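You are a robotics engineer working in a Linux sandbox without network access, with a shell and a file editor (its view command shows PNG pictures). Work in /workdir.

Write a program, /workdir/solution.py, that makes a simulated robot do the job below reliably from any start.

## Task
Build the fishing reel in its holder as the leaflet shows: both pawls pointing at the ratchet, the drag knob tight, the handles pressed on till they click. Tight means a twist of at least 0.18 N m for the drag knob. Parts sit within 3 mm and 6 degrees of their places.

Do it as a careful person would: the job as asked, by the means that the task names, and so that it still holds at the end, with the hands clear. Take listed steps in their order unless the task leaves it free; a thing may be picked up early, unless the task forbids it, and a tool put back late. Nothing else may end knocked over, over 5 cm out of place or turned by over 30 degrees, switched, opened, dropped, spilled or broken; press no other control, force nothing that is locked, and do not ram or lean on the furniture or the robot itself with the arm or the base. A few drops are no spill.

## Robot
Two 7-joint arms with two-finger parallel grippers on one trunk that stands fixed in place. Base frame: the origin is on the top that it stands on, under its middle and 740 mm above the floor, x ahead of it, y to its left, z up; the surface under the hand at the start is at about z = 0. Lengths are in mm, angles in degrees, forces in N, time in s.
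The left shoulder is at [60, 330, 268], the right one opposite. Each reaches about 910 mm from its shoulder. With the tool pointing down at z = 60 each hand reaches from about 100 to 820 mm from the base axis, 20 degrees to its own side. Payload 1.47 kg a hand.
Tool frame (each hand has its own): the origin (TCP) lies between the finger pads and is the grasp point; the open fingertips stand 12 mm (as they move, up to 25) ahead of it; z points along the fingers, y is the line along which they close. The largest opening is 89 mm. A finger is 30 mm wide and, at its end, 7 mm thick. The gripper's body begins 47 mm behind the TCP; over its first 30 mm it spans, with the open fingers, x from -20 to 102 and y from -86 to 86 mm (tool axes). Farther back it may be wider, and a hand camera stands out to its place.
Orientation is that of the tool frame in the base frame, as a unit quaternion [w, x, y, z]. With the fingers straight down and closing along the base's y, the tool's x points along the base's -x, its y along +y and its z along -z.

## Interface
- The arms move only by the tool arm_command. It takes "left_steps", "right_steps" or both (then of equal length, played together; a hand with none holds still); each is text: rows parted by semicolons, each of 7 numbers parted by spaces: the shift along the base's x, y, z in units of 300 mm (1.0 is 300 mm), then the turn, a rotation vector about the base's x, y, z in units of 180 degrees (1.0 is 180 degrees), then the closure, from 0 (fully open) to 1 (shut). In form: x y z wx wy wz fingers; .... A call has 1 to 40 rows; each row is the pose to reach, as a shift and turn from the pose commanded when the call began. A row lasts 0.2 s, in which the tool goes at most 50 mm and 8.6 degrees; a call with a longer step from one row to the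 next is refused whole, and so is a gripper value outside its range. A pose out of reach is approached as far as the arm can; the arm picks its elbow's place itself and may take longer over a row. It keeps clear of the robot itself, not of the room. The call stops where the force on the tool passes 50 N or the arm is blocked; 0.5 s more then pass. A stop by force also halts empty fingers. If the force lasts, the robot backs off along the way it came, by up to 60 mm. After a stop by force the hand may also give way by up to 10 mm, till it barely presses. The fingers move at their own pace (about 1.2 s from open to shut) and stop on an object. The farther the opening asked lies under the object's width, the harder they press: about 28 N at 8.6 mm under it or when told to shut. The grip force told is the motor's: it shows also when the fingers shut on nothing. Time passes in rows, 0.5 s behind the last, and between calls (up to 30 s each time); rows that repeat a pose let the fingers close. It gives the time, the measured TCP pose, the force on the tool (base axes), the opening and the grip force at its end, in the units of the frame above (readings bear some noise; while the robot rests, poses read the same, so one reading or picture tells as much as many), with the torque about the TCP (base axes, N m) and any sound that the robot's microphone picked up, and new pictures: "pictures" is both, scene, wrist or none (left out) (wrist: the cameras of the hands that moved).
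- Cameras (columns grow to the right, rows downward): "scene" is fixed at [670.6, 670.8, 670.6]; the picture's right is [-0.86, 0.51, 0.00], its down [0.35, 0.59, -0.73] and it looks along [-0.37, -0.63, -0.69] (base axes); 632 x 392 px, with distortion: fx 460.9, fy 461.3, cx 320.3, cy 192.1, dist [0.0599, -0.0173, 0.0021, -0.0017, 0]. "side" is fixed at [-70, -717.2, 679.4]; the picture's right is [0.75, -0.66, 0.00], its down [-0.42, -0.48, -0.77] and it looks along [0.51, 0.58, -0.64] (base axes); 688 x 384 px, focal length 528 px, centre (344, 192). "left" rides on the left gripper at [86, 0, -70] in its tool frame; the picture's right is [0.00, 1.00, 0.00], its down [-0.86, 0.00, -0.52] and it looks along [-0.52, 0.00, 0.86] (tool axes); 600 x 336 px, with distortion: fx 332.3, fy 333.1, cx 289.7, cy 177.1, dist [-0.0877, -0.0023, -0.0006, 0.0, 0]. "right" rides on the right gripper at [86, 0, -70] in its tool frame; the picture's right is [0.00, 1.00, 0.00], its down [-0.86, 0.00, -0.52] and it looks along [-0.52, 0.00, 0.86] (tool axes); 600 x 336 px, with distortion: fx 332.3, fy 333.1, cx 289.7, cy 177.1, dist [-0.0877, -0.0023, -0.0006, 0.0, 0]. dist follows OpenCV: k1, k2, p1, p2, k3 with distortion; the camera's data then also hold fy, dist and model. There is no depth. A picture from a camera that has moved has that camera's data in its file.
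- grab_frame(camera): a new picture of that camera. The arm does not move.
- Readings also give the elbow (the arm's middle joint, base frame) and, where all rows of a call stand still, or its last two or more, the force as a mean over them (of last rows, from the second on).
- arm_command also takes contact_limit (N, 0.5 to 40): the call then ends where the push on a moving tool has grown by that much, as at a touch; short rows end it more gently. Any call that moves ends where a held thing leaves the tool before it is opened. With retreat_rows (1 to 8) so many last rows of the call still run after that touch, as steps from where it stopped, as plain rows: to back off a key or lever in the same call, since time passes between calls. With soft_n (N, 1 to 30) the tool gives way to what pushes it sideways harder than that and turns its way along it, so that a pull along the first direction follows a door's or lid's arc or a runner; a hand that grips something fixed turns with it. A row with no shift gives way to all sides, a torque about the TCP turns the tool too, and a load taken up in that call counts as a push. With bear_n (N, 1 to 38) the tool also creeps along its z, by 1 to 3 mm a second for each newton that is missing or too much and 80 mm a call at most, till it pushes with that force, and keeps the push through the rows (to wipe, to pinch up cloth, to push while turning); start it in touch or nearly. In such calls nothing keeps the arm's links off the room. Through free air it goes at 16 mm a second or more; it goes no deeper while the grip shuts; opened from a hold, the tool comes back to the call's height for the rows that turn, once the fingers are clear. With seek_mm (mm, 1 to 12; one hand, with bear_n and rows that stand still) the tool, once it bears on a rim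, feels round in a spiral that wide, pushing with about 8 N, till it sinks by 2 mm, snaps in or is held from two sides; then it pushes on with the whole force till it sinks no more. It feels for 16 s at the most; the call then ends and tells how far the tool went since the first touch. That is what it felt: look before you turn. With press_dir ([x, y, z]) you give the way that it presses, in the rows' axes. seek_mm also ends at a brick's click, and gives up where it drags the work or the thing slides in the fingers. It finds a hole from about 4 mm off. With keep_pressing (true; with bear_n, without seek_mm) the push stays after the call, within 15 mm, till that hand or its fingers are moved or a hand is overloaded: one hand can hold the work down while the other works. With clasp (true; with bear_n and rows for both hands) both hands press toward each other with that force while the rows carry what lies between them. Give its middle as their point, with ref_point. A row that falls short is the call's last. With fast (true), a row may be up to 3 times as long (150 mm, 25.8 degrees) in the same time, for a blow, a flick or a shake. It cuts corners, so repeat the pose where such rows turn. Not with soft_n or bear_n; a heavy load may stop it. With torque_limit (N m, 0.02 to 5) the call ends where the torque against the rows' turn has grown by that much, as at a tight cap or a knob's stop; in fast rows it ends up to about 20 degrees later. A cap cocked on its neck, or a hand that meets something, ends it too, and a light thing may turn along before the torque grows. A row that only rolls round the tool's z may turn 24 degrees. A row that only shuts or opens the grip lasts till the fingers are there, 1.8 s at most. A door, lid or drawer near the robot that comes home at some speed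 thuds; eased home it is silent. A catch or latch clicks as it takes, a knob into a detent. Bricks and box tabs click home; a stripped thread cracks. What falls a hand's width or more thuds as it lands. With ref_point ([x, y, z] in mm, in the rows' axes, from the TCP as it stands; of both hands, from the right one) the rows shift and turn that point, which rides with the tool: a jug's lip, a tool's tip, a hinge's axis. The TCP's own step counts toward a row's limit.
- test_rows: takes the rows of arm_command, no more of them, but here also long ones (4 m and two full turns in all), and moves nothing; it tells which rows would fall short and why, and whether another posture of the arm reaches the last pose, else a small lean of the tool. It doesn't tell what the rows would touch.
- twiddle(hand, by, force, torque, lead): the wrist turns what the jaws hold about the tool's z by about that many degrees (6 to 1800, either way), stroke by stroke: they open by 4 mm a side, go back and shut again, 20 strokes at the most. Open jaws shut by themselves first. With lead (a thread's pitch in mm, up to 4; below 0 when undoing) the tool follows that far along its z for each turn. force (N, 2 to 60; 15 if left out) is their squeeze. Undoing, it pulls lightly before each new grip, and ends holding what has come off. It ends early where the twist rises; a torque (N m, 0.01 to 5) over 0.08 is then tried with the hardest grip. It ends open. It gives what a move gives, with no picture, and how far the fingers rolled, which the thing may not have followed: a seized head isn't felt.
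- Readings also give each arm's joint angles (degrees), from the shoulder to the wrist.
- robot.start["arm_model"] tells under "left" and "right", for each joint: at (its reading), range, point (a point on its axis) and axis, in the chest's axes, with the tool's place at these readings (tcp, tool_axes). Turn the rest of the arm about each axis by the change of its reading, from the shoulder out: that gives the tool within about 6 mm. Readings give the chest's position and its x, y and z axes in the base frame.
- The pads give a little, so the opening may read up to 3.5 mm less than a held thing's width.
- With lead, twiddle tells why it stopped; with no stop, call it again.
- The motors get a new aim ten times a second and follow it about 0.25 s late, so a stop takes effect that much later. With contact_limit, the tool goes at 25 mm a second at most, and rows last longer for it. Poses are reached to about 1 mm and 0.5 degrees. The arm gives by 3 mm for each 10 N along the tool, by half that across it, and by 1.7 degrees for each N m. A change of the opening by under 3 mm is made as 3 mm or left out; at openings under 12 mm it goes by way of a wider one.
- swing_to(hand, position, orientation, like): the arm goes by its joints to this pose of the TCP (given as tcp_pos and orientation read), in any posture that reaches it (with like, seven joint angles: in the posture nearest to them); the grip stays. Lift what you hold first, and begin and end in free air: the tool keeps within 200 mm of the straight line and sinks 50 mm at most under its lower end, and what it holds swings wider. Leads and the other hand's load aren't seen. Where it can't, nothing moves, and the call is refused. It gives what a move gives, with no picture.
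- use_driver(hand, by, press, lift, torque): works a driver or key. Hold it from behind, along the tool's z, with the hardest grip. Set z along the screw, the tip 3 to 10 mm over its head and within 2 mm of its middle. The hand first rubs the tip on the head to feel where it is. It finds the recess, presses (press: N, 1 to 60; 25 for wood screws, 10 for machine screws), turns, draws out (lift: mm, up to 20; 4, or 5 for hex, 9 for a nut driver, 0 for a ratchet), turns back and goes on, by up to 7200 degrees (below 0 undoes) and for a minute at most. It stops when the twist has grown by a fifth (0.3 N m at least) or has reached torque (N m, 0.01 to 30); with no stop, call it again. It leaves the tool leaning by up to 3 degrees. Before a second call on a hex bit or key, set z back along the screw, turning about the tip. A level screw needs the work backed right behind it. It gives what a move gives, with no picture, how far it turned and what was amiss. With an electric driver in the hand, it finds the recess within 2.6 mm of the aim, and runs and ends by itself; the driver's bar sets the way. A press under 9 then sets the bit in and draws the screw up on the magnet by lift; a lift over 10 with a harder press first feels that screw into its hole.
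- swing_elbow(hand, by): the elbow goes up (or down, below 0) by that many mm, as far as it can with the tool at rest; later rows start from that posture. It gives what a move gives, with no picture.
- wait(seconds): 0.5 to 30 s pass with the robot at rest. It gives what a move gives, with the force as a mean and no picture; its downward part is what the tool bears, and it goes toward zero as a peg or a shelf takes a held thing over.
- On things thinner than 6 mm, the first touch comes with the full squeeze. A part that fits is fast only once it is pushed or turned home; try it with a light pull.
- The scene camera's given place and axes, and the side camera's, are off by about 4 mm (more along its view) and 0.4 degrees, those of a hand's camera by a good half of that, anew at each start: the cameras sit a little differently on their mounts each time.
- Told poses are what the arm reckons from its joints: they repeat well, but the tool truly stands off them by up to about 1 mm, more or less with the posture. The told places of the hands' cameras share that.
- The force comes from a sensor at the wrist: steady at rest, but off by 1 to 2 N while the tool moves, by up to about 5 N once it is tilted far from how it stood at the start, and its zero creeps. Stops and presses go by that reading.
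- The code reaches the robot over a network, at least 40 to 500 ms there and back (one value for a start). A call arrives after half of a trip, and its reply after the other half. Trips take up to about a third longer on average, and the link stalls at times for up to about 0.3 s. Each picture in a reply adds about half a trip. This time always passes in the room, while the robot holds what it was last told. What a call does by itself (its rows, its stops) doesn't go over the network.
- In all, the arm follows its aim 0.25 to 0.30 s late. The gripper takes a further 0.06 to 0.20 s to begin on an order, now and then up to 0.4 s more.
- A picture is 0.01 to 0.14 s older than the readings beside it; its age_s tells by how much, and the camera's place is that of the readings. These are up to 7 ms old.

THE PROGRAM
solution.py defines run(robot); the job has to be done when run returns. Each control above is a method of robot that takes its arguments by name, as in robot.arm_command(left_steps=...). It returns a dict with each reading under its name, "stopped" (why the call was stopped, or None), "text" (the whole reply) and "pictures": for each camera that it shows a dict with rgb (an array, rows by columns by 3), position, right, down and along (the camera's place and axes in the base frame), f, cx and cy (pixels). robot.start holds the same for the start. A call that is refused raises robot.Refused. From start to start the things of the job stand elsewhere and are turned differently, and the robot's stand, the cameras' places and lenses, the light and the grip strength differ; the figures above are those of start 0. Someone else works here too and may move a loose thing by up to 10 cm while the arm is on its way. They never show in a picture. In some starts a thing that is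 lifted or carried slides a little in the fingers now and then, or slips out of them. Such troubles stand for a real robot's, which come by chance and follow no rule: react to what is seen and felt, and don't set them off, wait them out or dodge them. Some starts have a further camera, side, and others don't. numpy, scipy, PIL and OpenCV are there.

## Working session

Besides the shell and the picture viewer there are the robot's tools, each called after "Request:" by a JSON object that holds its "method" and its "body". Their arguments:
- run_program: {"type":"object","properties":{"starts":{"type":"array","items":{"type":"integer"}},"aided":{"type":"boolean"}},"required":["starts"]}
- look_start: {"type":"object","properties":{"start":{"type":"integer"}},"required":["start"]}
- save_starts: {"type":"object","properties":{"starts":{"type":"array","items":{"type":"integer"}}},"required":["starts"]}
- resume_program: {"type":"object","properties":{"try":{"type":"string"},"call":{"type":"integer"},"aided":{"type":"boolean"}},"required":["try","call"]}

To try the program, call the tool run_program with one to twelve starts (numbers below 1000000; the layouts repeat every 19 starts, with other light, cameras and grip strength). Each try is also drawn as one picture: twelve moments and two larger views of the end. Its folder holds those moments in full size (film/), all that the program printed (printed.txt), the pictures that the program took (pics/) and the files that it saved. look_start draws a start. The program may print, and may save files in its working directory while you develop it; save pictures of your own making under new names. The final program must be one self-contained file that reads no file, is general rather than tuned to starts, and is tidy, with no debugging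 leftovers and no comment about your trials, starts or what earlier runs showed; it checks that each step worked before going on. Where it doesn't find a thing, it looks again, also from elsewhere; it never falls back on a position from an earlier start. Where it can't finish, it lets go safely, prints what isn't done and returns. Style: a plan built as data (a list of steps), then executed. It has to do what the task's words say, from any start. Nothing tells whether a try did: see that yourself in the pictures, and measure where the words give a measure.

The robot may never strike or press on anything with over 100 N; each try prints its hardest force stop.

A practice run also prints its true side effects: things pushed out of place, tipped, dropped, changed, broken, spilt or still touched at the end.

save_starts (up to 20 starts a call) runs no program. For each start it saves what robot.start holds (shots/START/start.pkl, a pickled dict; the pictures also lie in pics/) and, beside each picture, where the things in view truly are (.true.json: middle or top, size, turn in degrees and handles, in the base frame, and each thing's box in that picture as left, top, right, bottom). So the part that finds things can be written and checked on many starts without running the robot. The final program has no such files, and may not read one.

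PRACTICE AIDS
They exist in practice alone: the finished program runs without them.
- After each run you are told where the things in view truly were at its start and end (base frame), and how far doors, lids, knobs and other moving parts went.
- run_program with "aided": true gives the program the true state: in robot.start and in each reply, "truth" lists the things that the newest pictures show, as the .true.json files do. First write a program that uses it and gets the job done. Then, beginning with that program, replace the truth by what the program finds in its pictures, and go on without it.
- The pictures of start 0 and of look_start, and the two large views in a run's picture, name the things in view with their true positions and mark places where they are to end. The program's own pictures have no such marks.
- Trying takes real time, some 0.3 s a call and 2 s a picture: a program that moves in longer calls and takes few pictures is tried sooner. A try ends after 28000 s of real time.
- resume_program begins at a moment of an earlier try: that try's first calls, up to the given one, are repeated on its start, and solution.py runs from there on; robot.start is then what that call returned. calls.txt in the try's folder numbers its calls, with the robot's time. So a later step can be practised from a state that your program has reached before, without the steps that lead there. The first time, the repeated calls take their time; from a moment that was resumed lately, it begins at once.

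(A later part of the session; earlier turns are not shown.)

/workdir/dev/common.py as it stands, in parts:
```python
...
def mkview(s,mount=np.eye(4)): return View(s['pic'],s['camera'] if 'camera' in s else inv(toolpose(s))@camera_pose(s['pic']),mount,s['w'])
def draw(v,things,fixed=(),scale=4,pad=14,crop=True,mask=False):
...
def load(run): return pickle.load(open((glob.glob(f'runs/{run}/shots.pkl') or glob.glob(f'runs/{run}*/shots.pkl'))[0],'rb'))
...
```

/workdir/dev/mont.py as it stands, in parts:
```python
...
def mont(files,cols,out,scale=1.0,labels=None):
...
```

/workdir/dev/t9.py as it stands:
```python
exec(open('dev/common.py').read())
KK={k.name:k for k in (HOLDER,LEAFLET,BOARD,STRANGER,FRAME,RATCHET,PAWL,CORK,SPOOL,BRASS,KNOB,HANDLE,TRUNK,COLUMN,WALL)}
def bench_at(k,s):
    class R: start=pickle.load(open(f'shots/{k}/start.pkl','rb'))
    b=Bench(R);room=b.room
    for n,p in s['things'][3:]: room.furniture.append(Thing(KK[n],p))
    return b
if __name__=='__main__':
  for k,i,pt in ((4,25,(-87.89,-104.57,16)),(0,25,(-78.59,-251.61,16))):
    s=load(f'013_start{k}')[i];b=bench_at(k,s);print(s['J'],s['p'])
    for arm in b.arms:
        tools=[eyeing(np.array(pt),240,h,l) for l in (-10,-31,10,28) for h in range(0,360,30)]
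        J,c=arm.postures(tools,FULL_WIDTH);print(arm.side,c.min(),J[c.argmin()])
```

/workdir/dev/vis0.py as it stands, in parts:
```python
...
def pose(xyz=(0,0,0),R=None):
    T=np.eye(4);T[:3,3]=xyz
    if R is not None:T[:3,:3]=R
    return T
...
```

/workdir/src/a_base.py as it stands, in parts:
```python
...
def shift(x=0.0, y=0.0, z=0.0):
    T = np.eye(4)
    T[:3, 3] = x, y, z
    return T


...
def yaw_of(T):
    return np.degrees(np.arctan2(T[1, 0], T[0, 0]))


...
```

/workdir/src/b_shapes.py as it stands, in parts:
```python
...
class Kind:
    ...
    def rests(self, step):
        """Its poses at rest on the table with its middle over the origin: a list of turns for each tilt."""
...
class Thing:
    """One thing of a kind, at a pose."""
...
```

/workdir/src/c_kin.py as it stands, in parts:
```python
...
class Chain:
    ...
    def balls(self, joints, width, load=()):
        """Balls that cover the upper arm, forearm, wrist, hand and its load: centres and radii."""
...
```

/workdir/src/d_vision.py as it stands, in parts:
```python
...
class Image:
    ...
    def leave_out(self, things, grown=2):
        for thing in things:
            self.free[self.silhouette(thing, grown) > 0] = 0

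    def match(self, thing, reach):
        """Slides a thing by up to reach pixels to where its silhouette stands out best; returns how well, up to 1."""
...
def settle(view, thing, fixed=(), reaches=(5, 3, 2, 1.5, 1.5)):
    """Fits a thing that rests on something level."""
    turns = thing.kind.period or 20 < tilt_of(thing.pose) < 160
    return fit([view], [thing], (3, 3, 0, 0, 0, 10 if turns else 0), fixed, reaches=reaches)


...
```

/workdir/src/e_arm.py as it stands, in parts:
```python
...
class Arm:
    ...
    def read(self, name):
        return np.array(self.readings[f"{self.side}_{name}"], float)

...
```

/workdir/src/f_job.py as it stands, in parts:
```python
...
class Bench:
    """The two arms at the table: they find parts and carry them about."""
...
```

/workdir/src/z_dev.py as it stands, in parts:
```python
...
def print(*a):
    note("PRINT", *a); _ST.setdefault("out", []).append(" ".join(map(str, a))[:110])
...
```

```bash
cd /workdir && for k in 4 9; do grep -A22 "STEP put the frame on the holder 0" runs/020_start$k/log.txt | grep -v went | cut -c8-170; done; grep -h "lowered frame" runs/020_start{0,3,6,7,8,10,12,15,16,18}/log.txt | cut -c18-90; cat > /tmp/t.py <<'E'
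exec(open('dev/t9.py').read().split("if __name__")[0])
ims=[]
for run,i in (('020_start4',25),('020_start4',26),('020_start9',26)):
    s=load(run)[i];v=mkview(s,s['mount']);reel=[Thing(KK[n],p) for n,p in s['reel']];ld=Thing(FRAME,s['load'][1])
    ims.append(draw(v,[ld]+reel,scale=2,crop=False)[:,200:1000])
mont(ims,3,'dev/o.png',.8)
E
python3 /tmp/t.py
```

```text
#19 c79 STEP put the frame on the holder 0
#20 c83 recognise [257.5 142.5  36.4] [[frame[259.80 139.18 0.00 y134.0 t0.0] 0.53]] 0.84
#20 c83 recognise [387.5  231.47  16.  ] [[pawl[383.71 227.43 0.00 y46.3 t0.0] 0.78]] 0.85
#21 c87 pick look frame[259.92 139.51 0.00 y135.4 t0.0] 0.60
#22 c90 pick look frame[260.11 139.45 0.00 y141.0 t0.0] 0.67
#22 c93 gripped 9.7 0.06 [ 0.2 -0.2  0.1]
#23 c96 load frame[260.28 139.60 110.17 y141.0 t0.1] 0.72 0.74 [-0.3  0.1  0.5 -0.  -0.1] [-0.4  0.1  0.7 -0.2 -0. ]
#24 c99 load frame[371.48 -50.36 109.78 y-89.8 t0.5] 0.58 0.85 [-1.3  0.   0.2  0.  -0.1] [-1.8  0.   0.8 -2.9  0. ]
#25 c102 reel holder[374.16 -50.15 -0.45 y0.3 t0.0] 0.62
#25 c102 load frame[374.18 -50.14 30.10 y-89.5 t0.1] 0.81 0.81 [ 0. -0. -0. -0. -0.] [ 0. -0. -0. -0. -0.]
#25 c104 lowered frame 0 [0 0] 6.93 8 [-0.3 -0.1 -1.8] [ 0.16 -0.2 ]
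#26 c107 reel holder[373.94 -50.11 -0.37 y0.3 t0.0] 0.56
#26 c107 load frame[375.24 -50.84 25.59 y-90.3 t0.5] 0.55 0.82 [ 1.1 -0.   0.   0.   0. ] [ 1.6 -0.1  0.   2.4 -0.3]
#26 c109 lowered frame 1 [0 0] 4.61 8 [-0.1  0.5 -1.7] [-0.62  0.  ]
#26 c111 lowered frame 2 [0.5 0. ] 3.71 8 [ 0.1  0.2 -2.1] [0.74 0.73]
#26 c113 lowered frame 3 [-0.5  0. ] 3.71 8 [-0.2 -0.2 -1.9] [-0.19 -0.01]
#26 c115 lowered frame 4 [0.  0.5] 3.82 8 [-0.1  0.2 -1.8] [ 0.7  -1.01]
#26 c117 lowered frame 5 [-0.  -0.5] 3.71 8 [-0.6  0.3 -1.2] [-0.48  0.69]
#26 c119 lowered frame 6 [1. 0.] 3.81 8 [-0.2 -0.1 -1.9] [0.29 1.  ]
#26 c121 lowered frame 7 [0.71 0.71] 3.51 8 [ 0.2  0.2 -2. ] [0.6  0.46]
#19 c81 STEP put the frame on the holder 0
#20 c86 recognise [437.5 342.5  36.4] [[frame[431.89 336.69 0.00 y-36.1 t0.0] 0.52]] 0.84
#21 c90 pick look frame[432.04 336.64 0.00 y-36.0 t0.0] 0.66
#22 c93 pick look frame[432.21 336.55 0.00 y-36.0 t0.0] 0.64
#22 c96 gripped 9.7 0.35 [-0.2  0.3  0.3]
#23 c99 load frame[431.73 336.07 109.99 y-36.1 t0.1] 0.61 0.61 [-0.2 -0.2  0.1  0.   0.1] [-0.2 -0.2  0.2 -0.1  0. ]
#24 c103 load frame[273.95 -49.75 110.02 y-90.2 t0.2] 0.67 0.68 [-0.   0.  -0.   0.   0.2] [-0.1  0.   0.1 -0.2  0.1]
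#25 c106 reel holder[274.78 -50.26 0.03 y0.2 t0.0] 0.58
#25 c106 load frame[274.63 -49.80 30.33 y-89.7 t0.2] 0.65 0.65 [-0.  0.  0.  0. -0.] [-0.1  0.   0.1 -0.2 -0.1]
#25 c108 lowered frame 0 [0 0] 7.02 8 [ 0.   0.4 -1.7] [ 0.11 -0.31]
#26 c111 reel holder[274.62 -50.44 0.05 y0.2 t0.0] 0.59
#26 c111 load frame[275.93 -49.58 26.47 y-89.4 t0.2] 0.58 0.64 [ 0.4  0.1  0.2  0.  -0.4] [ 0.7  0.1  0.   1.  -0.1]
#26 c113 lowered frame 1 [0 0] 6.54 8 [ 0.3  0.1 -1.5] [-0.13 -0.03]
#26 c116 lowered frame 2 [1. 0.] 6.44 8 [-0.1  0.  -1.7] [-0.88  0.76]
#26 c119 lowered frame 3 [-1.  0.] 6.54 8 [ 0.   0.4 -1.7] [ 0.61 -0.85]
#26 c122 lowered frame 4 [0. 1.] 5.14 8 [-0.1 -0.2 -1.7] [1.09 1.13]
#26 c125 lowered frame 5 [-0. -1.] 5.04 8 [-0.2  0.1 -1.9] [-0.62 -0.21]
#26 c128 lowered frame 6 [2. 0.] 5.74 8 [ 0.   0.  -1.9] [-0.67  0.61]
owered frame 0 [0 0] -0.04 8 [ 0.  -0.1 -1.8] [-0.54 -0.12]
owered frame 0 [0 0] -0.04 8 [ 0.  -0.3 -1.6] [0.18 0.04]
owered frame 0 [0 0] 0.03 8 [-0.2  0.3 -1.7] [ 0.07 -0.43]
owered frame 0 [0 0] -0.33 8 [-0.2 -0.1 -1.9] [-0.71  0.01]
owered frame 0 [0 0] -0.25 8 [-0.1 -0.5 -1.8] [-0.15  0.57]
owered frame 0 [0 0] 0.10 8 [ 0.  -0.1 -2.1] [ 0.05 -0.28]
owered frame 0 [0 0] 0.08 8 [-0.3 -0.5 -2.1] [ 0.3  -0.34]
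wered frame 0 [0 0] -0.53 8 [-0.3 -0.1 -2.1] [-0.52  0.79]
owered frame 0 [0 0] 7.39 8 [-0.1  0.2 -1.1] [-0.31  0.36]
owered frame 1 [0 0] 7.75 8 [-0.2  0.1 -1.5] [0.48 0.  ]
owered frame 2 [1. 0.] 7.65 8 [-0.4  0.1 -1.3] [0.86 0.13]
owered frame 3 [-1.  0.] 7.65 8 [-0.4  0.  -1.4] [-0.54 -0.25]
owered frame 4 [0. 1.] 7.75 8 [-0.4  0.3 -0.7] [-0.64 -0.67]
owered frame 5 [-0. -1.] 7.95 8 [-0.2 -0.2 -1.6] [0.36 0.46]
owered frame 6 [2. 0.] 7.55 8 [-0.3  0.  -1.6] [ 1.26 -0.24]
owered frame 7 [1.41 1.41] 7.85 8 [ 0.  -0.1 -1.2] [ 1.35 -1.51]
owered frame 8 [0. 2.] 7.54 8 [-0.4 -0.2 -1.5] [ 0.03 -2.24]
owered frame 9 [-1.41  1.41] 7.35 8 [-0.1 -0.1 -1. ] [-1.74 -0.72]
owered frame 10 [-2.  0.] 8.15 8 [-0.2 -0.2 -1.8] [-2.78  0.6 ]
owered frame 11 [-1.41 -1.41] 7.74 8 [-0.5  0.1 -1.7] [-0.1   1.31]
owered frame 12 [-0. -2.] 7.55 8 [-0.2 -0.2 -1.5] [0.22 2.42]
owered frame 13 [ 1.41 -1.41] 7.35 8 [-0.4  0.1 -1.4] [1.83 1.04]
owered frame 0 [0 0] -0.09 8 [-0.4  0.2 -1.5] [0.44 0.11]
owered frame 0 [0 0] -0.15 8 [-0.5 -0.5 -2.2] [ 0.18 -0.36]
```

View /workdir/dev/o.png

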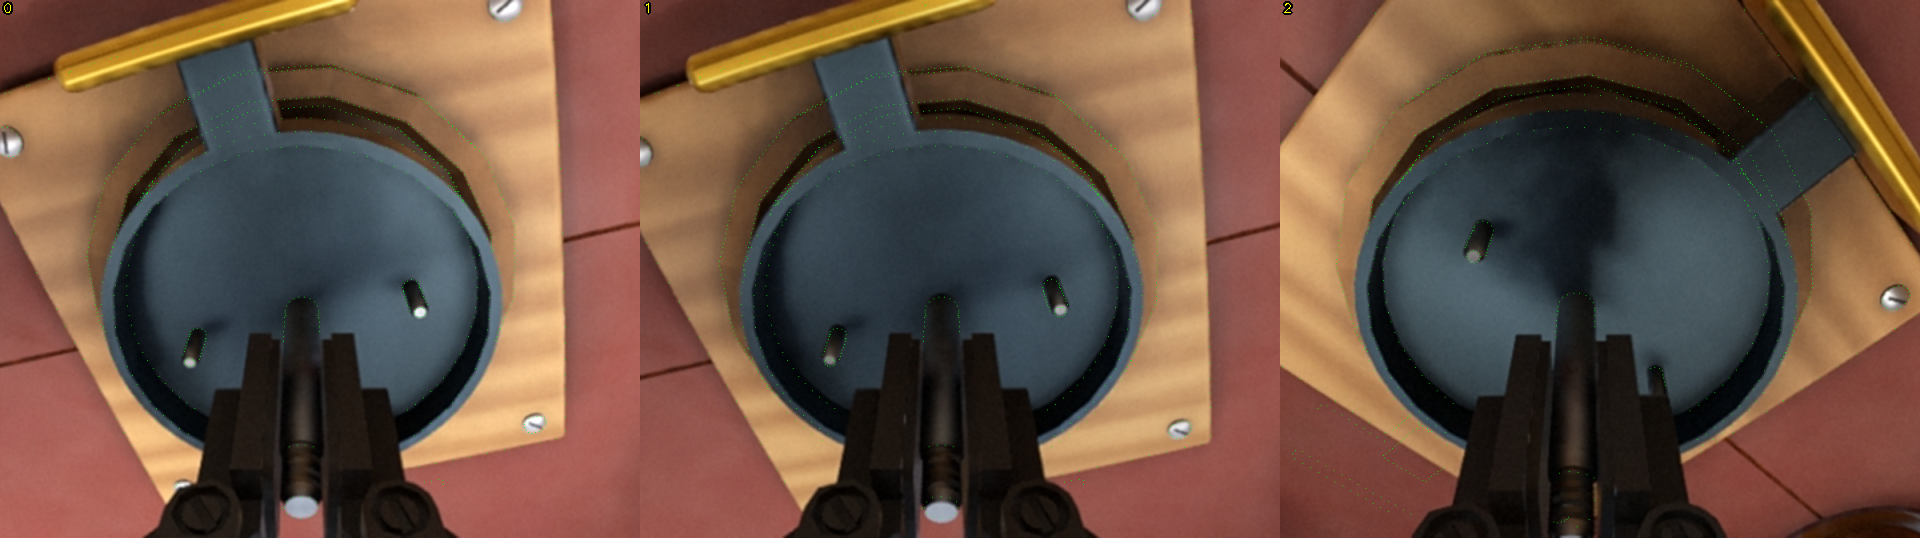

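```bash
cd /workdir && cat > /tmp/t.py <<'E'
exec(open('dev/t9.py').read().split("if __name__")[0])
ims=[]
for run,i,pt in (('020_start4',20,(257.5,142.5)),('020_start9',20,(437.5,342.5))):
    s=load(run)[i];v=mkview(s,s['mount']);T=[Thing(KK[n],p) for n,p in s['things']]
    print([(t.kind.name,t.pose[:2,3].round().tolist(),round(yaw_of(t.pose))) for t in T if t.kind is not STRANGER][3:])
    v.leave_out([t for t in T if t.kind not in(STRANGER,WALL,FRAME)])
    tries=[Thing(FRAME,shift(*pt)@r) for r in list(FRAME.rests(15))[0]];c=[v.match(t,24) for t in tries];sc=[settle(v,t) for t in tries];m=[v.match(t,0) for t in tries]
    for k in np.argsort(-np.multiply(sc,m))[:4]: print(round(yaw_of(tries[k].pose)),round(c[k],2),round(sc[k],2),round(m[k],2))
    ims.append(draw(v,[tries[np.argmax(np.multiply(sc,m))]],scale=1.5,crop=False,mask=True))
mont(ims,2,'dev/o.png',1)
E
python3 /tmp/t.py; grep -h "recognise.*frame\[" runs/020_start*/log.txt | cut -c18-150
```

```text
[('leaflet', [655.0, -75.0], 2), ('wall', [772.0, 0.0], 0), ('frame', [258.0, 142.0], -36), ('spool', [220.0, -240.0], 0), ('peg board', [472.0, 162.0], 66), ('holder', [374.0, -50.0], 0)]
134 0.84 0.63 0.84
150 0.84 0.61 0.84
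73 0.84 0.6 0.83
108 0.84 0.6 0.84
[('leaflet', [545.0, -38.0], 2), ('wall', [688.0, 0.0], 0), ('frame', [438.0, 342.0], 144), ('spool', [250.0, -282.0], 0), ('peg board', [328.0, 155.0], 120), ('holder', [275.0, -50.0], 0)]
-36 0.84 0.64 0.82
-45 0.84 0.57 0.81
30 0.84 0.56 0.81
90 0.84 0.55 0.82
cognise [262.5 182.5  36.4] [[frame[262.37 179.66 0.00 y58.3 t0.0] 0.67]] 0.84
ecognise [ 212.5 -215.    18.5] [[spool[214.76 -216.95 0.00 y133.3 t0.0] 0.69] [frame[214.86 -216.57 0.00 y163.6 t0.0] 0.21]] 0.86
cognise [322.5 165.   36.4] [[frame[319.99 163.54 0.00 y57.6 t0.0] 0.60]] 0.82
cognise [130.   60.   36.4] [[frame[134.05 56.11 0.00 y91.1 t0.0] 0.54]] 0.83
ecognise [ 162.5 -217.5   18.5] [[spool[164.16 -217.14 0.00 y17.9 t0.0] 0.76] [frame[164.43 -217.04 0.00 y106.1 t0.0] 0.19]] 0.93
cognise [237.5 175.   36.4] [[frame[239.23 174.69 0.00 y-64.8 t0.0] 0.66]] 0.82
ecognise [ 265.  -495.    18.5] [[spool[266.88 -496.24 0.00 y40.6 t0.0] 0.70] [frame[266.62 -496.58 0.00 y-0.4 t0.0] 0.19]] 0.89
cognise [287.5 125.   36.4] [[frame[286.57 122.55 0.00 y-74.6 t0.0] 0.52]] 0.82
ecognise [459.76 360.31  35.77] [[frame[460.43 361.47 0.00 y-86.3 t0.0] 0.54]] 0.81
ecognise [ 270.  -230.    18.5] [[spool[268.82 -228.24 0.00 y166.4 t0.0] 0.78] [frame[268.81 -228.57 0.00 y88.6 t0.0] 0.21]] 0.89
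cognise [265.  262.5  36.4] [[frame[267.18 263.11 0.00 y-62.8 t0.0] 0.59]] 0.83
ecognise [ 117.5 -142.5   18.5] [[spool[120.15 -142.27 0.00 y77.5 t0.0] 0.76] [frame[120.26 -142.18 0.00 y152.0 t0.0] 0.20]] 0.95
cognise [215.  112.5  36.4] [[frame[218.18 108.38 0.00 y-30.3 t0.0] 0.59]] 0.84
ecognise [ 357.5 -285.    18.5] [[spool[358.70 -284.08 0.00 y68.5 t0.0] 0.68] [frame[358.24 -283.89 0.00 y169.2 t0.0] 0.21]] 0.89
cognise [257.5 142.5  36.4] [[frame[259.80 139.18 0.00 y134.0 t0.0] 0.53]] 0.84
cognise [257.5 445.   36.4] [[frame[260.46 439.09 0.00 y-106.0 t0.0] 0.72]] 0.76
cognise [132.5  97.5  36.4] [[frame[133.91 94.95 0.00 y62.7 t0.0] 0.71]] 0.85
ecognise [ 495.  -187.5   18.5] [[spool[494.13 -185.99 0.00 y170.8 t0.0] 0.71] [frame[493.91 -185.56 0.00 y-148.5 t0.0] 0.20]] 0.91
ecognise [ 477.5 -270.    18.5] [[spool[473.77 -270.09 0.00 y172.4 t0.0] 0.73] [frame[473.59 -269.71 0.00 y-105.7 t0.0] 0.21]] 0.93
cognise [ 202.5 -397.5   36.4] [[spool[206.66 -400.30 0.00 y33.0 t0.0] 0.75] [frame[206.78 -400.21 0.00 y121.5 t0.0] 0.20]] 0.94
cognise [227.5  75.   18.5] [[frame[229.77 68.90 -0.00 y-156.3 t0.0] 0.58]] 0.84
cognise [437.5 342.5  36.4] [[frame[431.89 336.69 0.00 y-36.1 t0.0] 0.52]] 0.84
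```

View /workdir/dev/o.png

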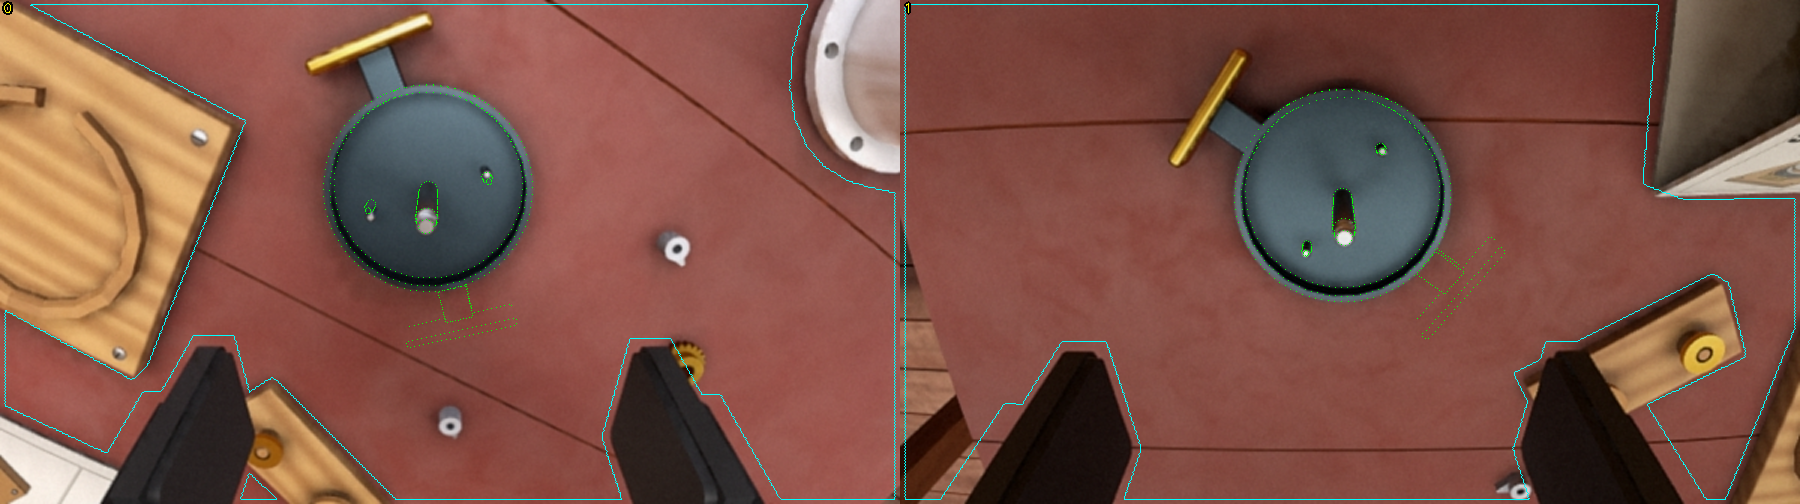

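```bash
cd /workdir && f(){ grep -v "chart \|specks\| reel holder\| frame \[\|went" runs/$1/log.txt; }; f 020_start6 | grep -B7 -A3 -m1 PRINT | cut -c8-170; f 020_start6 | grep PRINT | head -3| cut -c8-170; echo; f 020_start10 | grep -B24 -m1 PRINT | cut -c8-150 | sed -n '1,14p;22,25p'; f 020_start10 | grep -B4 -A3 -m1 "slipped" | cut -c8-170; echo;  grep -v "chart \|specks" runs/020_start18/log.txt | grep -B8 -m2 PRINT | cut -c8-220
```

```text
#33 c145 pick look ratchet[220.31 40.11 0.00 y14.0 t0.0] 0.66
#34 c148 pick look ratchet[220.14 40.14 0.00 y15.9 t0.0] 0.58
#34 c151 gripped 21.8 0.35 [-0.1  0.   0.2]
#35 c154 load ratchet[219.71 40.27 109.91 y15.1 t0.1] 0.65 0.65 [ 0.1 -0.2  0.  -0.   0.9] [ 0.3 -0.2 -0.1  0.4  1.5]
#36 c157 load ratchet[376.06 47.74 109.93 y60.3 t0.4] 0.62 0.64 [-0.  -0.   0.  -0.  -0.9] [ 0.3 -0.  -0.1  0.8 -1. ]
#37 c160 load ratchet[376.05 48.29 95.33 y60.9 t0.4] 0.63 0.66 [-0.  -0.   0.  -0.  -0.5] [ 0.3 -0.  -0.1  1.  -0.6]
#37 c163 reply left stopped in row 4 (left hand): the held thing left the tool; the commanded pose is now the measured one {} [376.00 49.80 102.20]
#37 c163 PRINT put the ratchet on the frame: the ratchet slipped out of the fingers
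#37 c163 STEP put the ratchet on the frame 1
#38 c168 recognise [ 488.35 -130.8    16.  ] [[drag knob[487.34 -124.44 0.00 y-4.7 t0.0] 0.62] [cork washer[483.45 -123.28 0.00 y0.0 t0.0] 0.23] [ratchet[486.34 -1
#39 c172 recognise [377.3 216.3  16. ] [[pawl[375.84 213.26 0.00 y75.6 t0.0] 0.65]] 0.84
#37 c163 PRINT put the ratchet on the frame: the ratchet slipped out of the fingers
#73 c306 PRINT put the ratchet on the frame: no ratchet is to be seen
#105 c430 PRINT put the ratchet on the frame: no ratchet is to be seen

#29 c124 recognise [184.67 310.38  16.  ] [[pawl[185.78 311.41 0.00 y-59.3 t0.0] 0.76]] 0.89
#30 c131 recognise [ 295.15 -351.27   16.  ] [[handle[284.25 -356.98 7.73 y43.4 t88.0] 0.56] [handle[302.17 -338.83 7.73 y-133.3 t88.0] 0.40]] 
#30 c131 recognise [ 206.92 -387.69   16.  ] [] 0.12
#31 c136 recognise [464.2  313.09  16.  ] [[pawl[459.66 311.82 -0.00 y22.7 t0.0] 0.70] [handle[464.00 310.95 0.00 y0.0 t0.0] 0.24]] 0.82
#31 c136 recognise [357.42 358.92  16.  ] [[ratchet[356.21 358.18 0.00 y-4.0 t0.0] 0.52] [drag knob[358.84 357.57 0.00 y17.8 t0.0] 0.31] [cork 
#32 c140 pick look ratchet[355.76 358.09 0.00 y-6.4 t0.0] 0.56
#33 c143 pick look ratchet[355.76 357.95 0.00 y-5.9 t0.0] 0.55
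#33 c146 gripped 21.6 0.59 [-0.2 -0.5  0.2]
#34 c149 load ratchet[355.39 357.52 110.13 y-7.3 t0.2] 0.64 0.67 [ 0.1  0.6  0.  -0.   1.4] [-0.1  0.6  0.3  0.1  2.1]
#35 c152 load ratchet[374.25 -50.43 109.61 y-63.0 t0.3] 0.61 0.64 [-0.   0.1  0.   0.   1.5] [ 0.3  0.1 -0.1  1.2  1.8]
#36 c155 load ratchet[374.93 -50.35 95.17 y-60.8 t0.2] 0.62 0.64 [-0.  -0.1  0.   0.   0.4] [ 0.3 -0.1 -0.   1.2  1. ]
#36 c159 lowered ratchet 0 [0 0] 0.09 69 [ 0.1 -0.4  0. ] [0.19 0.04]
#37 c165 check ratchet[374.82 -49.83 19.92 y-59.3 t0.0] 0.60 [-0.12 -0.15 -0.23] 1.05
#37 c165 STEP put the pawl on the frame 0
#40 c182 refused left [ 43.9 -22.3  -7.  156.1  92.4  -2.2 -69.2] [ 43.   -23.56  -3.04 156.34  55.38  25.9  -93.6 ] it found no way there; not
#41 c187 load pawl[239.12 100.21 110.26 y30.8 t0.3] 0.77 0.77 [ 0.1  0.   0.   0.  -0.3] [ 0.   0.   0.1 -0.1 -0.4]
#41 c188 reply left stopped in row 7 (left hand): the held thing left the tool; the commanded pose is now the measured one {'heard': 'thud'} [2
#41 c188 PRINT put the pawl on the frame: the pawl slipped out of the fingers
#40 c182 refused left [ 43.9 -22.3  -7.  156.1  92.4  -2.2 -69.2] [  42.1   -24.82    0.93  156.58   18.36   54.01 -118.  ] it found no way there; nothing moved
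#40 c182 refused left [ 43.9 -22.3  -7.  156.1  92.4  -2.2 -69.2] [ 43.   -23.56  -3.04 156.34  55.38  25.9  -93.6 ] it found no way there; nothing moved
#41 c187 load pawl[239.12 100.21 110.26 y30.8 t0.3] 0.77 0.77 [ 0.1  0.   0.   0.  -0.3] [ 0.   0.   0.1 -0.1 -0.4]
#41 c188 reply left stopped in row 7 (left hand): the held thing left the tool; the commanded pose is now the measured one {'heard': 'thud'} [238.40 98.70 116.80]
#41 c188 PRINT put the pawl on the frame: the pawl slipped out of the fingers
#41 c188 STEP put the pawl on the frame 1
#42 c193 pick look pawl[459.58 311.81 -0.00 y22.1 t0.0] 0.75
#43 c196 pick look pawl[459.75 311.82 -0.00 y21.9 t0.0] 0.65

#91 c473 went right [ -53.    3.   34.  133. -126.  -39.   36.] [ 10.  -0. -11.   0.   1.  -0.  -1.]
#91 c473 refused right [ -42.4    2.5   23.4  132.6 -125.2  -39.5   35.9] [ -75.51   20.79   36.05  155.32 -153.11  -58.12   16.79] it found no way there; nothing moved
#91 c474 went right [ -59.   12.   30.  144. -139.  -49.   26.] [ 2. -0. -2.  0.  0. -0. -1.]
#91 c474 refused right [ -57.2   11.2   27.8  144.1 -138.7  -49.1   25.7] [ -75.51   20.79   36.05  155.32 -153.11  -58.12   16.79] it found no way there; nothing moved
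#91 c475 went right [ -66.   16.   32.  150. -146.  -54.   21.] [ 3. -0. -3. -0.  1. -1. -1.]
#91 c475 refused right [ -63.6   15.7   28.9  149.7 -145.   -54.2   20.1] [ -75.51   20.79   36.05  155.32 -153.11  -58.12   16.79] it found no way there; nothing moved
#91 c476 went right [ -70.   18.   32.  153. -149.  -56.   18.] [ 4. -1. -5.  0.  1. -1. -2.]
#91 c476 refused right [ -65.1   17.1   27.4  152.8 -147.6  -57.1   16.4] [ -75.51   20.79   36.05  155.32 -153.11  -58.12   16.79] it found no way there; nothing moved
#91 c476 PRINT put the handle on the spool: the arm cannot go there: it found no way there; nothing moved
#91 c476 STEP put the handle on the spool 1
#91 c478 no way right [ -65.1   14.    27.8  153.  -146.9  -59.9   17. ] [-108.5    58.14   82.11  153.2   171.    -52.11   72.77] 15
#91 c478 PRINT put the handle on the spool: there is no clear way for the arm
```

```bash
cd /workdir && cat > dev/t18.py <<'E'
exec(open('dev/t9.py').read().split("if __name__")[0])
import re
class R: start=pickle.load(open('shots/0/start.pkl','rb'))
b=Bench(R);A={a.side:a for a in b.arms}
def feat(a,J):
    c,r=a.chain.balls(J,40.);g=a.column.gap(c)-r
    up=(norm(c[:,:3,None]-c[:,None,9:],axis=3)-r[:3,None]-r[9:]).min((1,2))
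    return np.c_[g[:,5:12].min(1),g[:,12:15].min(1),g[:,15:].min(1),up,(b.room.body[0].gap(c)-r).min(1)]
ok=[]
for run in sorted(sum((glob.glob(f'runs/{n}_start*') for n in sys.argv[1:]),[])):
    seen=set()
    for l in open(run+'/log.txt'):
        v=[np.array(x.split(),float) for x in re.findall(r'\[([^\]]*)\]',l)] if ' went ' in l or ' refused ' in l else 0
        if ' went ' in l: s=l.split()[4];ok.append((feat(A[s],(v[0]+v[1])[None])[0],v[0]+v[1],v[1]))
        if ' refused ' in l and tuple(v[1].round()) not in seen:
            seen.add(tuple(v[1].round()));s=l.split()[4];f=feat(A[s],np.linspace(v[0],v[1],12));print(run[-7:],'REF',v[1].round().astype(int),'end',f[-1].round().astype(int),'path',f.min(0).round().astype(int),int(np.abs(v[0]-v[1]).max()))
F=np.array([o[0] for o in ok]);print(len(F))
for j in range(5):
    for i in np.argsort(F[:,j])[:3]: print('ok',j,F[i].round().astype(int),ok[i][1].astype(int))
D=np.abs([o[2] for o in ok]).max(1);print('dev',np.percentile(D,[50,90,99,100]))
for i in np.argsort(-D)[:4]: print(ok[i][1].astype(int),ok[i][2])
E
python3 dev/t18.py 020; grep -v "chart \|specks\| reel holder\| frame \[\|went" runs/020_start10/log.txt | grep -A32 "STEP put the pawl on the frame 1" | head -60 | cut -c8-150 | grep -v recog | sed -n '4,40p' | cut -c1-130
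```

```text
_start0 REF [  57  -27  -22  135   83  -10 -101] end [185 237 326 133 259] path [131  87  80 100 206] 78
_start0 REF [ 42  -2   0 135   0  46 -93] end [180 318 298 133 201] path [179 238 298 133 201] 82
_start0 REF [ 50 -14 -11 135  41  18 -97] end [181 295 352 133 221] path [181 238 327 133 221] 41
start10 REF [ 43 -22  -6 156  92  -2 -69] end [103 147 231  90 221] path [103  53  16  47 221] 73
start10 REF [  42  -25    1  157   18   54 -118] end [101 196 171  89 133] path [101 147 171  89 133] 74
start10 REF [ 43 -24  -3 156  55  26 -94] end [102 192 246  89 210] path [102 147 231  89 210] 37
start12 REF [ 30 -16  10 145 -84  -4  71] end [147 204 293 113 168] path [108  50  39  72 108] 84
start12 REF [ 42  -1   0 135   0  46  42] end [180 318 312 133 200] path [148 203 293 113 170] 85
start12 REF [-21  -3   7 124 -50  22  10] end [209 342 400 155 250] path [209 285 365 155 250] 55
start12 REF [ 32 -22 -26 142  58  19 -76] end [158 252 315 119 258] path [116  79  73  91 258] 99
start12 REF [ 69  71 -13  23 -12 103 -58] end [197 586 545 256  89] path [197 468 545 210  89] 104
start15 REF [ 80 -32 -28 156  74   1 -73] end [105 167 250  91 187] path [105  63  35  66 187] 83
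start15 REF [-16  -4  46 129 -67   9   5] end [198 305 388 146 212] path [169 235 325 123 212] 35
start16 REF [ 76  -8 -15 137  81  -1 113] end [174 248 322 129 137] path [108  65  44  81  93] 81
start16 REF [ 21   0  10 136  68  12  -1] end [179 283 360 133 229] path [179 212 199 133 143] 67
start18 REF [ 50  11   0 120   0  49  36] end [217 389 379 163 172] path [216 261 345 159 155] 112
start18 REF [ 35  -9   7 121 -56  20  32] end [219 346 405 161 194] path [219 261 345 159 155] 56
start18 REF [ -76   21   36  155 -153  -58   17] end [131  67  19  78 219] path [131  67  19  78 219] 33
start18 REF [ -70   19   31  155 -152  -59   15] end [132  70  23  80 223] path [132  70  23  80 223] 5
_start3 REF [ -9  -9   1 142 -48  10  -3] end [160 265 338 120 248] path [160 244 301 120 247] 68
_start3 REF [-11 -18  11 148 -83  -3 -65] end [134 191 281 106 229] path [102  52  22  72 152] 83
_start3 REF [ 37  -6   0 141   0  46 -67] end [163 291 276 122 213] path [135 190 276 106 213] 85
_start7 REF [ 19 -14   6 137 -56  31   7] end [175 282 327 129 234] path [175 190 267 129 102] 59
_start7 REF [ 27 -19   9 137 -86   5   8] end [178 241 327 130 199] path [178 190 267 130 102] 29
_start8 REF [ 74  58 -13  23  -8 125 141] end [186 534 451 256  66] path [186 388 343 167  66] 95
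_start8 REF [ 72 -15 -21 140  75  -3   9] end [165 235 323 122 189] path [ 97  62  43  75 189] 137
_start8 REF [ 56   8   0 123   0  49 147] end [210 374 319 157 149] path [164 236 319 122 149] 135
_start8 REF [ 63  -3 -10 132  37  23  79] end [189 321 373 140 162] path [164 236 323 122 162] 67
_start8 REF [ 23 -22 -11 151  84  -4 -89] end [122 174 265 100 254] path [113  58  40  78 252] 83
_start8 REF [ 41 -15   0 149   0  46 -94] end [133 248 228 105 198] path [123 174 228 100 198] 84
_start9 REF [ -62  -24   35  145 -163  -56   52] end [146 101  83 112 162] path [116 101  83  96 147] 79
_start9 REF [ -54  -29   27  149 -123  -27   67] end [131 125 199 104 151] path [116 125 199  96 147] 39
1418
ok 0 [  4  93 140  26 186] [ 45 -48 -11 177 -45  30  62]
ok 0 [ 14 112 151  32 111] [ 48 -46  12 175 -26  32  69]
ok 0 [ 39 125 113  48 162] [ -29  -46    0  170    0   56 -120]
ok 1 [ 96  49  39  69 127] [  18  -28   20  158 -168  -48  100]
ok 1 [100  53  24  72 160] [ -58  -27   21  157 -167  -49  -62]
ok 1 [104  54  17  51 243] [ 44 -19 -13 156 166 -56 -19]
ok 2 [104  54  17  51 243] [ 44 -19 -13 156 166 -56 -19]
ok 2 [100  53  24  72 160] [ -58  -27   21  157 -167  -49  -62]
ok 2 [131  72  24  80 226] [ -66   18   26  155 -150  -60   14]
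ok 3 [  4  93 140  26 186] [ 45 -48 -11 177 -45  30  62]
ok 3 [ 14 112 151  32 111] [ 48 -46  12 175 -26  32  69]
ok 3 [ 39 125 113  48 162] [ -29  -46    0  170    0   56 -120]
ok 4 [133 244 259 105  17] [ 73 -12   6 149 -44  42 102]
ok 4 [ 82 156 133  76  27] [  75  -39   -3  161    9   61 -111]
ok 4 [ 58 151 131  60  30] [ 85 -38  -2 166  -2  52  85]
dev [ 1.  4. 10. 16.]
[  26   -3   16  135    1   47 -109] [-16.  -1.  16.   0.   1.   1.  -1.]
[ 26  -3  14 135   1  47 100] [-15.  -1.  14.  -0.   1.   1.  -1.]
[ 32   2  13 129  -1  49 -43] [-13.  -1.  13.  -1.  -1.   2.   0.]
[ 72  70 -25  26  -1 102 -60] [  3.  -1. -12.   3.  11.  -1.  -2.]
#43 c199 gripped 14.1 0.66 [-0.2 -0.2 -0.1]
#44 c202 load pawl[460.13 310.55 109.75 y22.6 t0.2] 0.86 0.87 [-0.   0.5  0.   0.  -0.7] [-0.5  0.5  0.6 -0.3 -0.9]
#45 c205 load pawl[375.48 -82.40 110.38 y91.0 t0.1] 0.76 0.78 [-0.   0.1  0.   0.  -0.5] [-0.4  0.1  0.4 -0.4 -0.8]
#46 c208 load pawl[374.97 -82.40 39.73 y89.5 t0.1] 0.10 0.10 [ 0.2 -0.   0.  -0.   0. ] [ 0.1 -0.   0.3  0.  -0. ]
#46 c211 lowered pawl 0 [0 0] 0.15 14 [-0.2 -0.2  0.1] [ 0.18 -0.28]
#47 c217 check pawl[375.48 -82.79 20.22 y89.6 t0.0] 0.80 [-0.25 -0.3   0.06] -0.32
#47 c217 STEP put the pawl on the frame 0
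#62 c277 pick look pawl[276.17 82.75 0.00 y-16.8 t0.0] 0.44
#63 c280 pick look pawl[277.09 82.16 0.00 y-15.8 t0.0] 0.34
#63 c283 gripped 12.0 0.43 [-0.1 -0.2 -0.3]
#64 c286 load pawl[277.23 82.60 109.96 y-15.2 t0.1] 0.15 0.18 [ 0.  -0.4 -0.   0.  -0.7] [-0.1 -0.1 -0.2  0.6 -1.6]
#65 c289 load pawl[376.68 -17.97 110.61 y-88.6 t0.1] 0.16 0.20 [-0.  -0.1 -0.  -0.  -0.7] [ 0.6 -0.4  2.  -0.8 -2.8]
#66 c292 load pawl[375.49 -17.80 40.19 y-90.1 t0.1] 0.07 0.12 [ 0.1 -0.1  0.   0.  -0. ] [ 0.2 -0.1  0.4  0.5 -0. ]
#66 c294 lowered pawl 0 [0 0] 14.07 14 [-0.3 -0.2 -0.3] [0.55 0.19]
#67 c297 load pawl[375.22 -16.60 36.94 y-90.6 t0.4] 0.10 0.08 [ 0. -0.  0. -0.  0.] [-0.2 -0.1 -0.5 -0.1  0. ]
#67 c299 lowered pawl 1 [0 0] 13.83 14 [-0.1 -0.1  0.1] [-0.32 -0.03]
#67 c302 lowered pawl 2 [1. 0.] 14.03 14 [-0.1 -0.5  0.1] [ 0.5 -0.1]
#67 c305 lowered pawl 3 [-1.  0.] 14.03 14 [-0.4 -0.1 -0.2] [-0.12  0.47]
#67 c308 lowered pawl 4 [0. 1.] 13.93 14 [-0.2 -0.2  0.3] [-0.02 -1.6 ]
#67 c311 lowered pawl 5 [-0. -1.] 13.73 14 [-0.3  0.1 -0.1] [-1.23  0.99]
#67 c314 lowered pawl 6 [2. 0.] 13.73 14 [-0.4 -0.1 -0.2] [2.08 0.18]
#67 c317 lowered pawl 7 [1.41 1.41] 13.73 14 [-0.2 -0.4 -0.1] [ 2.26 -1.73]
#67 c320 lowered pawl 8 [0. 2.] 13.43 14 [-0.2 -0.3  0.2] [-0.21 -2.53]
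#67 c323 lowered pawl 9 [-1.41  1.41] 13.73 14 [ 0.  -0.1  0. ] [-1.77 -0.45]
#67 c326 lowered pawl 10 [-2.  0.] 13.83 14 [-0.2 -0.2  0.1] [-1.74 -0.68]

#67 c335 STEP put the pawl on the frame 1
#68 c339 load pawl[319.12 140.47 109.09 y-0.8 t0.4] 0.08 0.25 [ 0.  -0.1  0.   0.   0.1] [ 0.4 -0.5  1.3  0.2 -8.5]
#68 c341 set down pawl[319.75 139.68 -1.59 y-0.4 t0.2] -2.00
#70 c351 pick look pawl[319.65 137.10 0.00 y12.3 t0.0] 0.45
#71 c354 pick look pawl[319.56 137.03 0.00 y13.9 t0.0] 0.36
#71 c357 gripped 12.0 0.68 [-0.3 -0.3 -0.4]
#72 c360 load pawl[319.90 137.19 110.08 y13.9 t0.2] 0.11 0.21 [ 0.5  0.1  0.  -0.   0. ] [ 0.4 -0.1  1.4 -0.7 -2.8]
#73 c363 load pawl[376.59 -17.63 110.42 y-87.0 t0.5] 0.19 0.22 [ 0.2 -0.2  0.  -0.  -0.5] [ 0.1 -0.4 -0.  -0.1 -6.7]
#74 c366 load pawl[375.28 -17.55 40.11 y-90.1 t0.1] 0.27 0.27 [ 0.3  0.2  0.  -0.   0. ] [0.2 0.2 0.2 0.  0.2]
#74 c368 lowered pawl 0 [0 0] 12.42 14 [-0.3 -0.4 -0.1] [0.74 0.11]
#75 c371 load pawl[375.54 -16.87 35.51 y-90.7 t0.1] 0.22 0.20 [0.1 0.2 0.  0.  0.1] [-0.1  0.3 -0.7  0.1  0.3]
```

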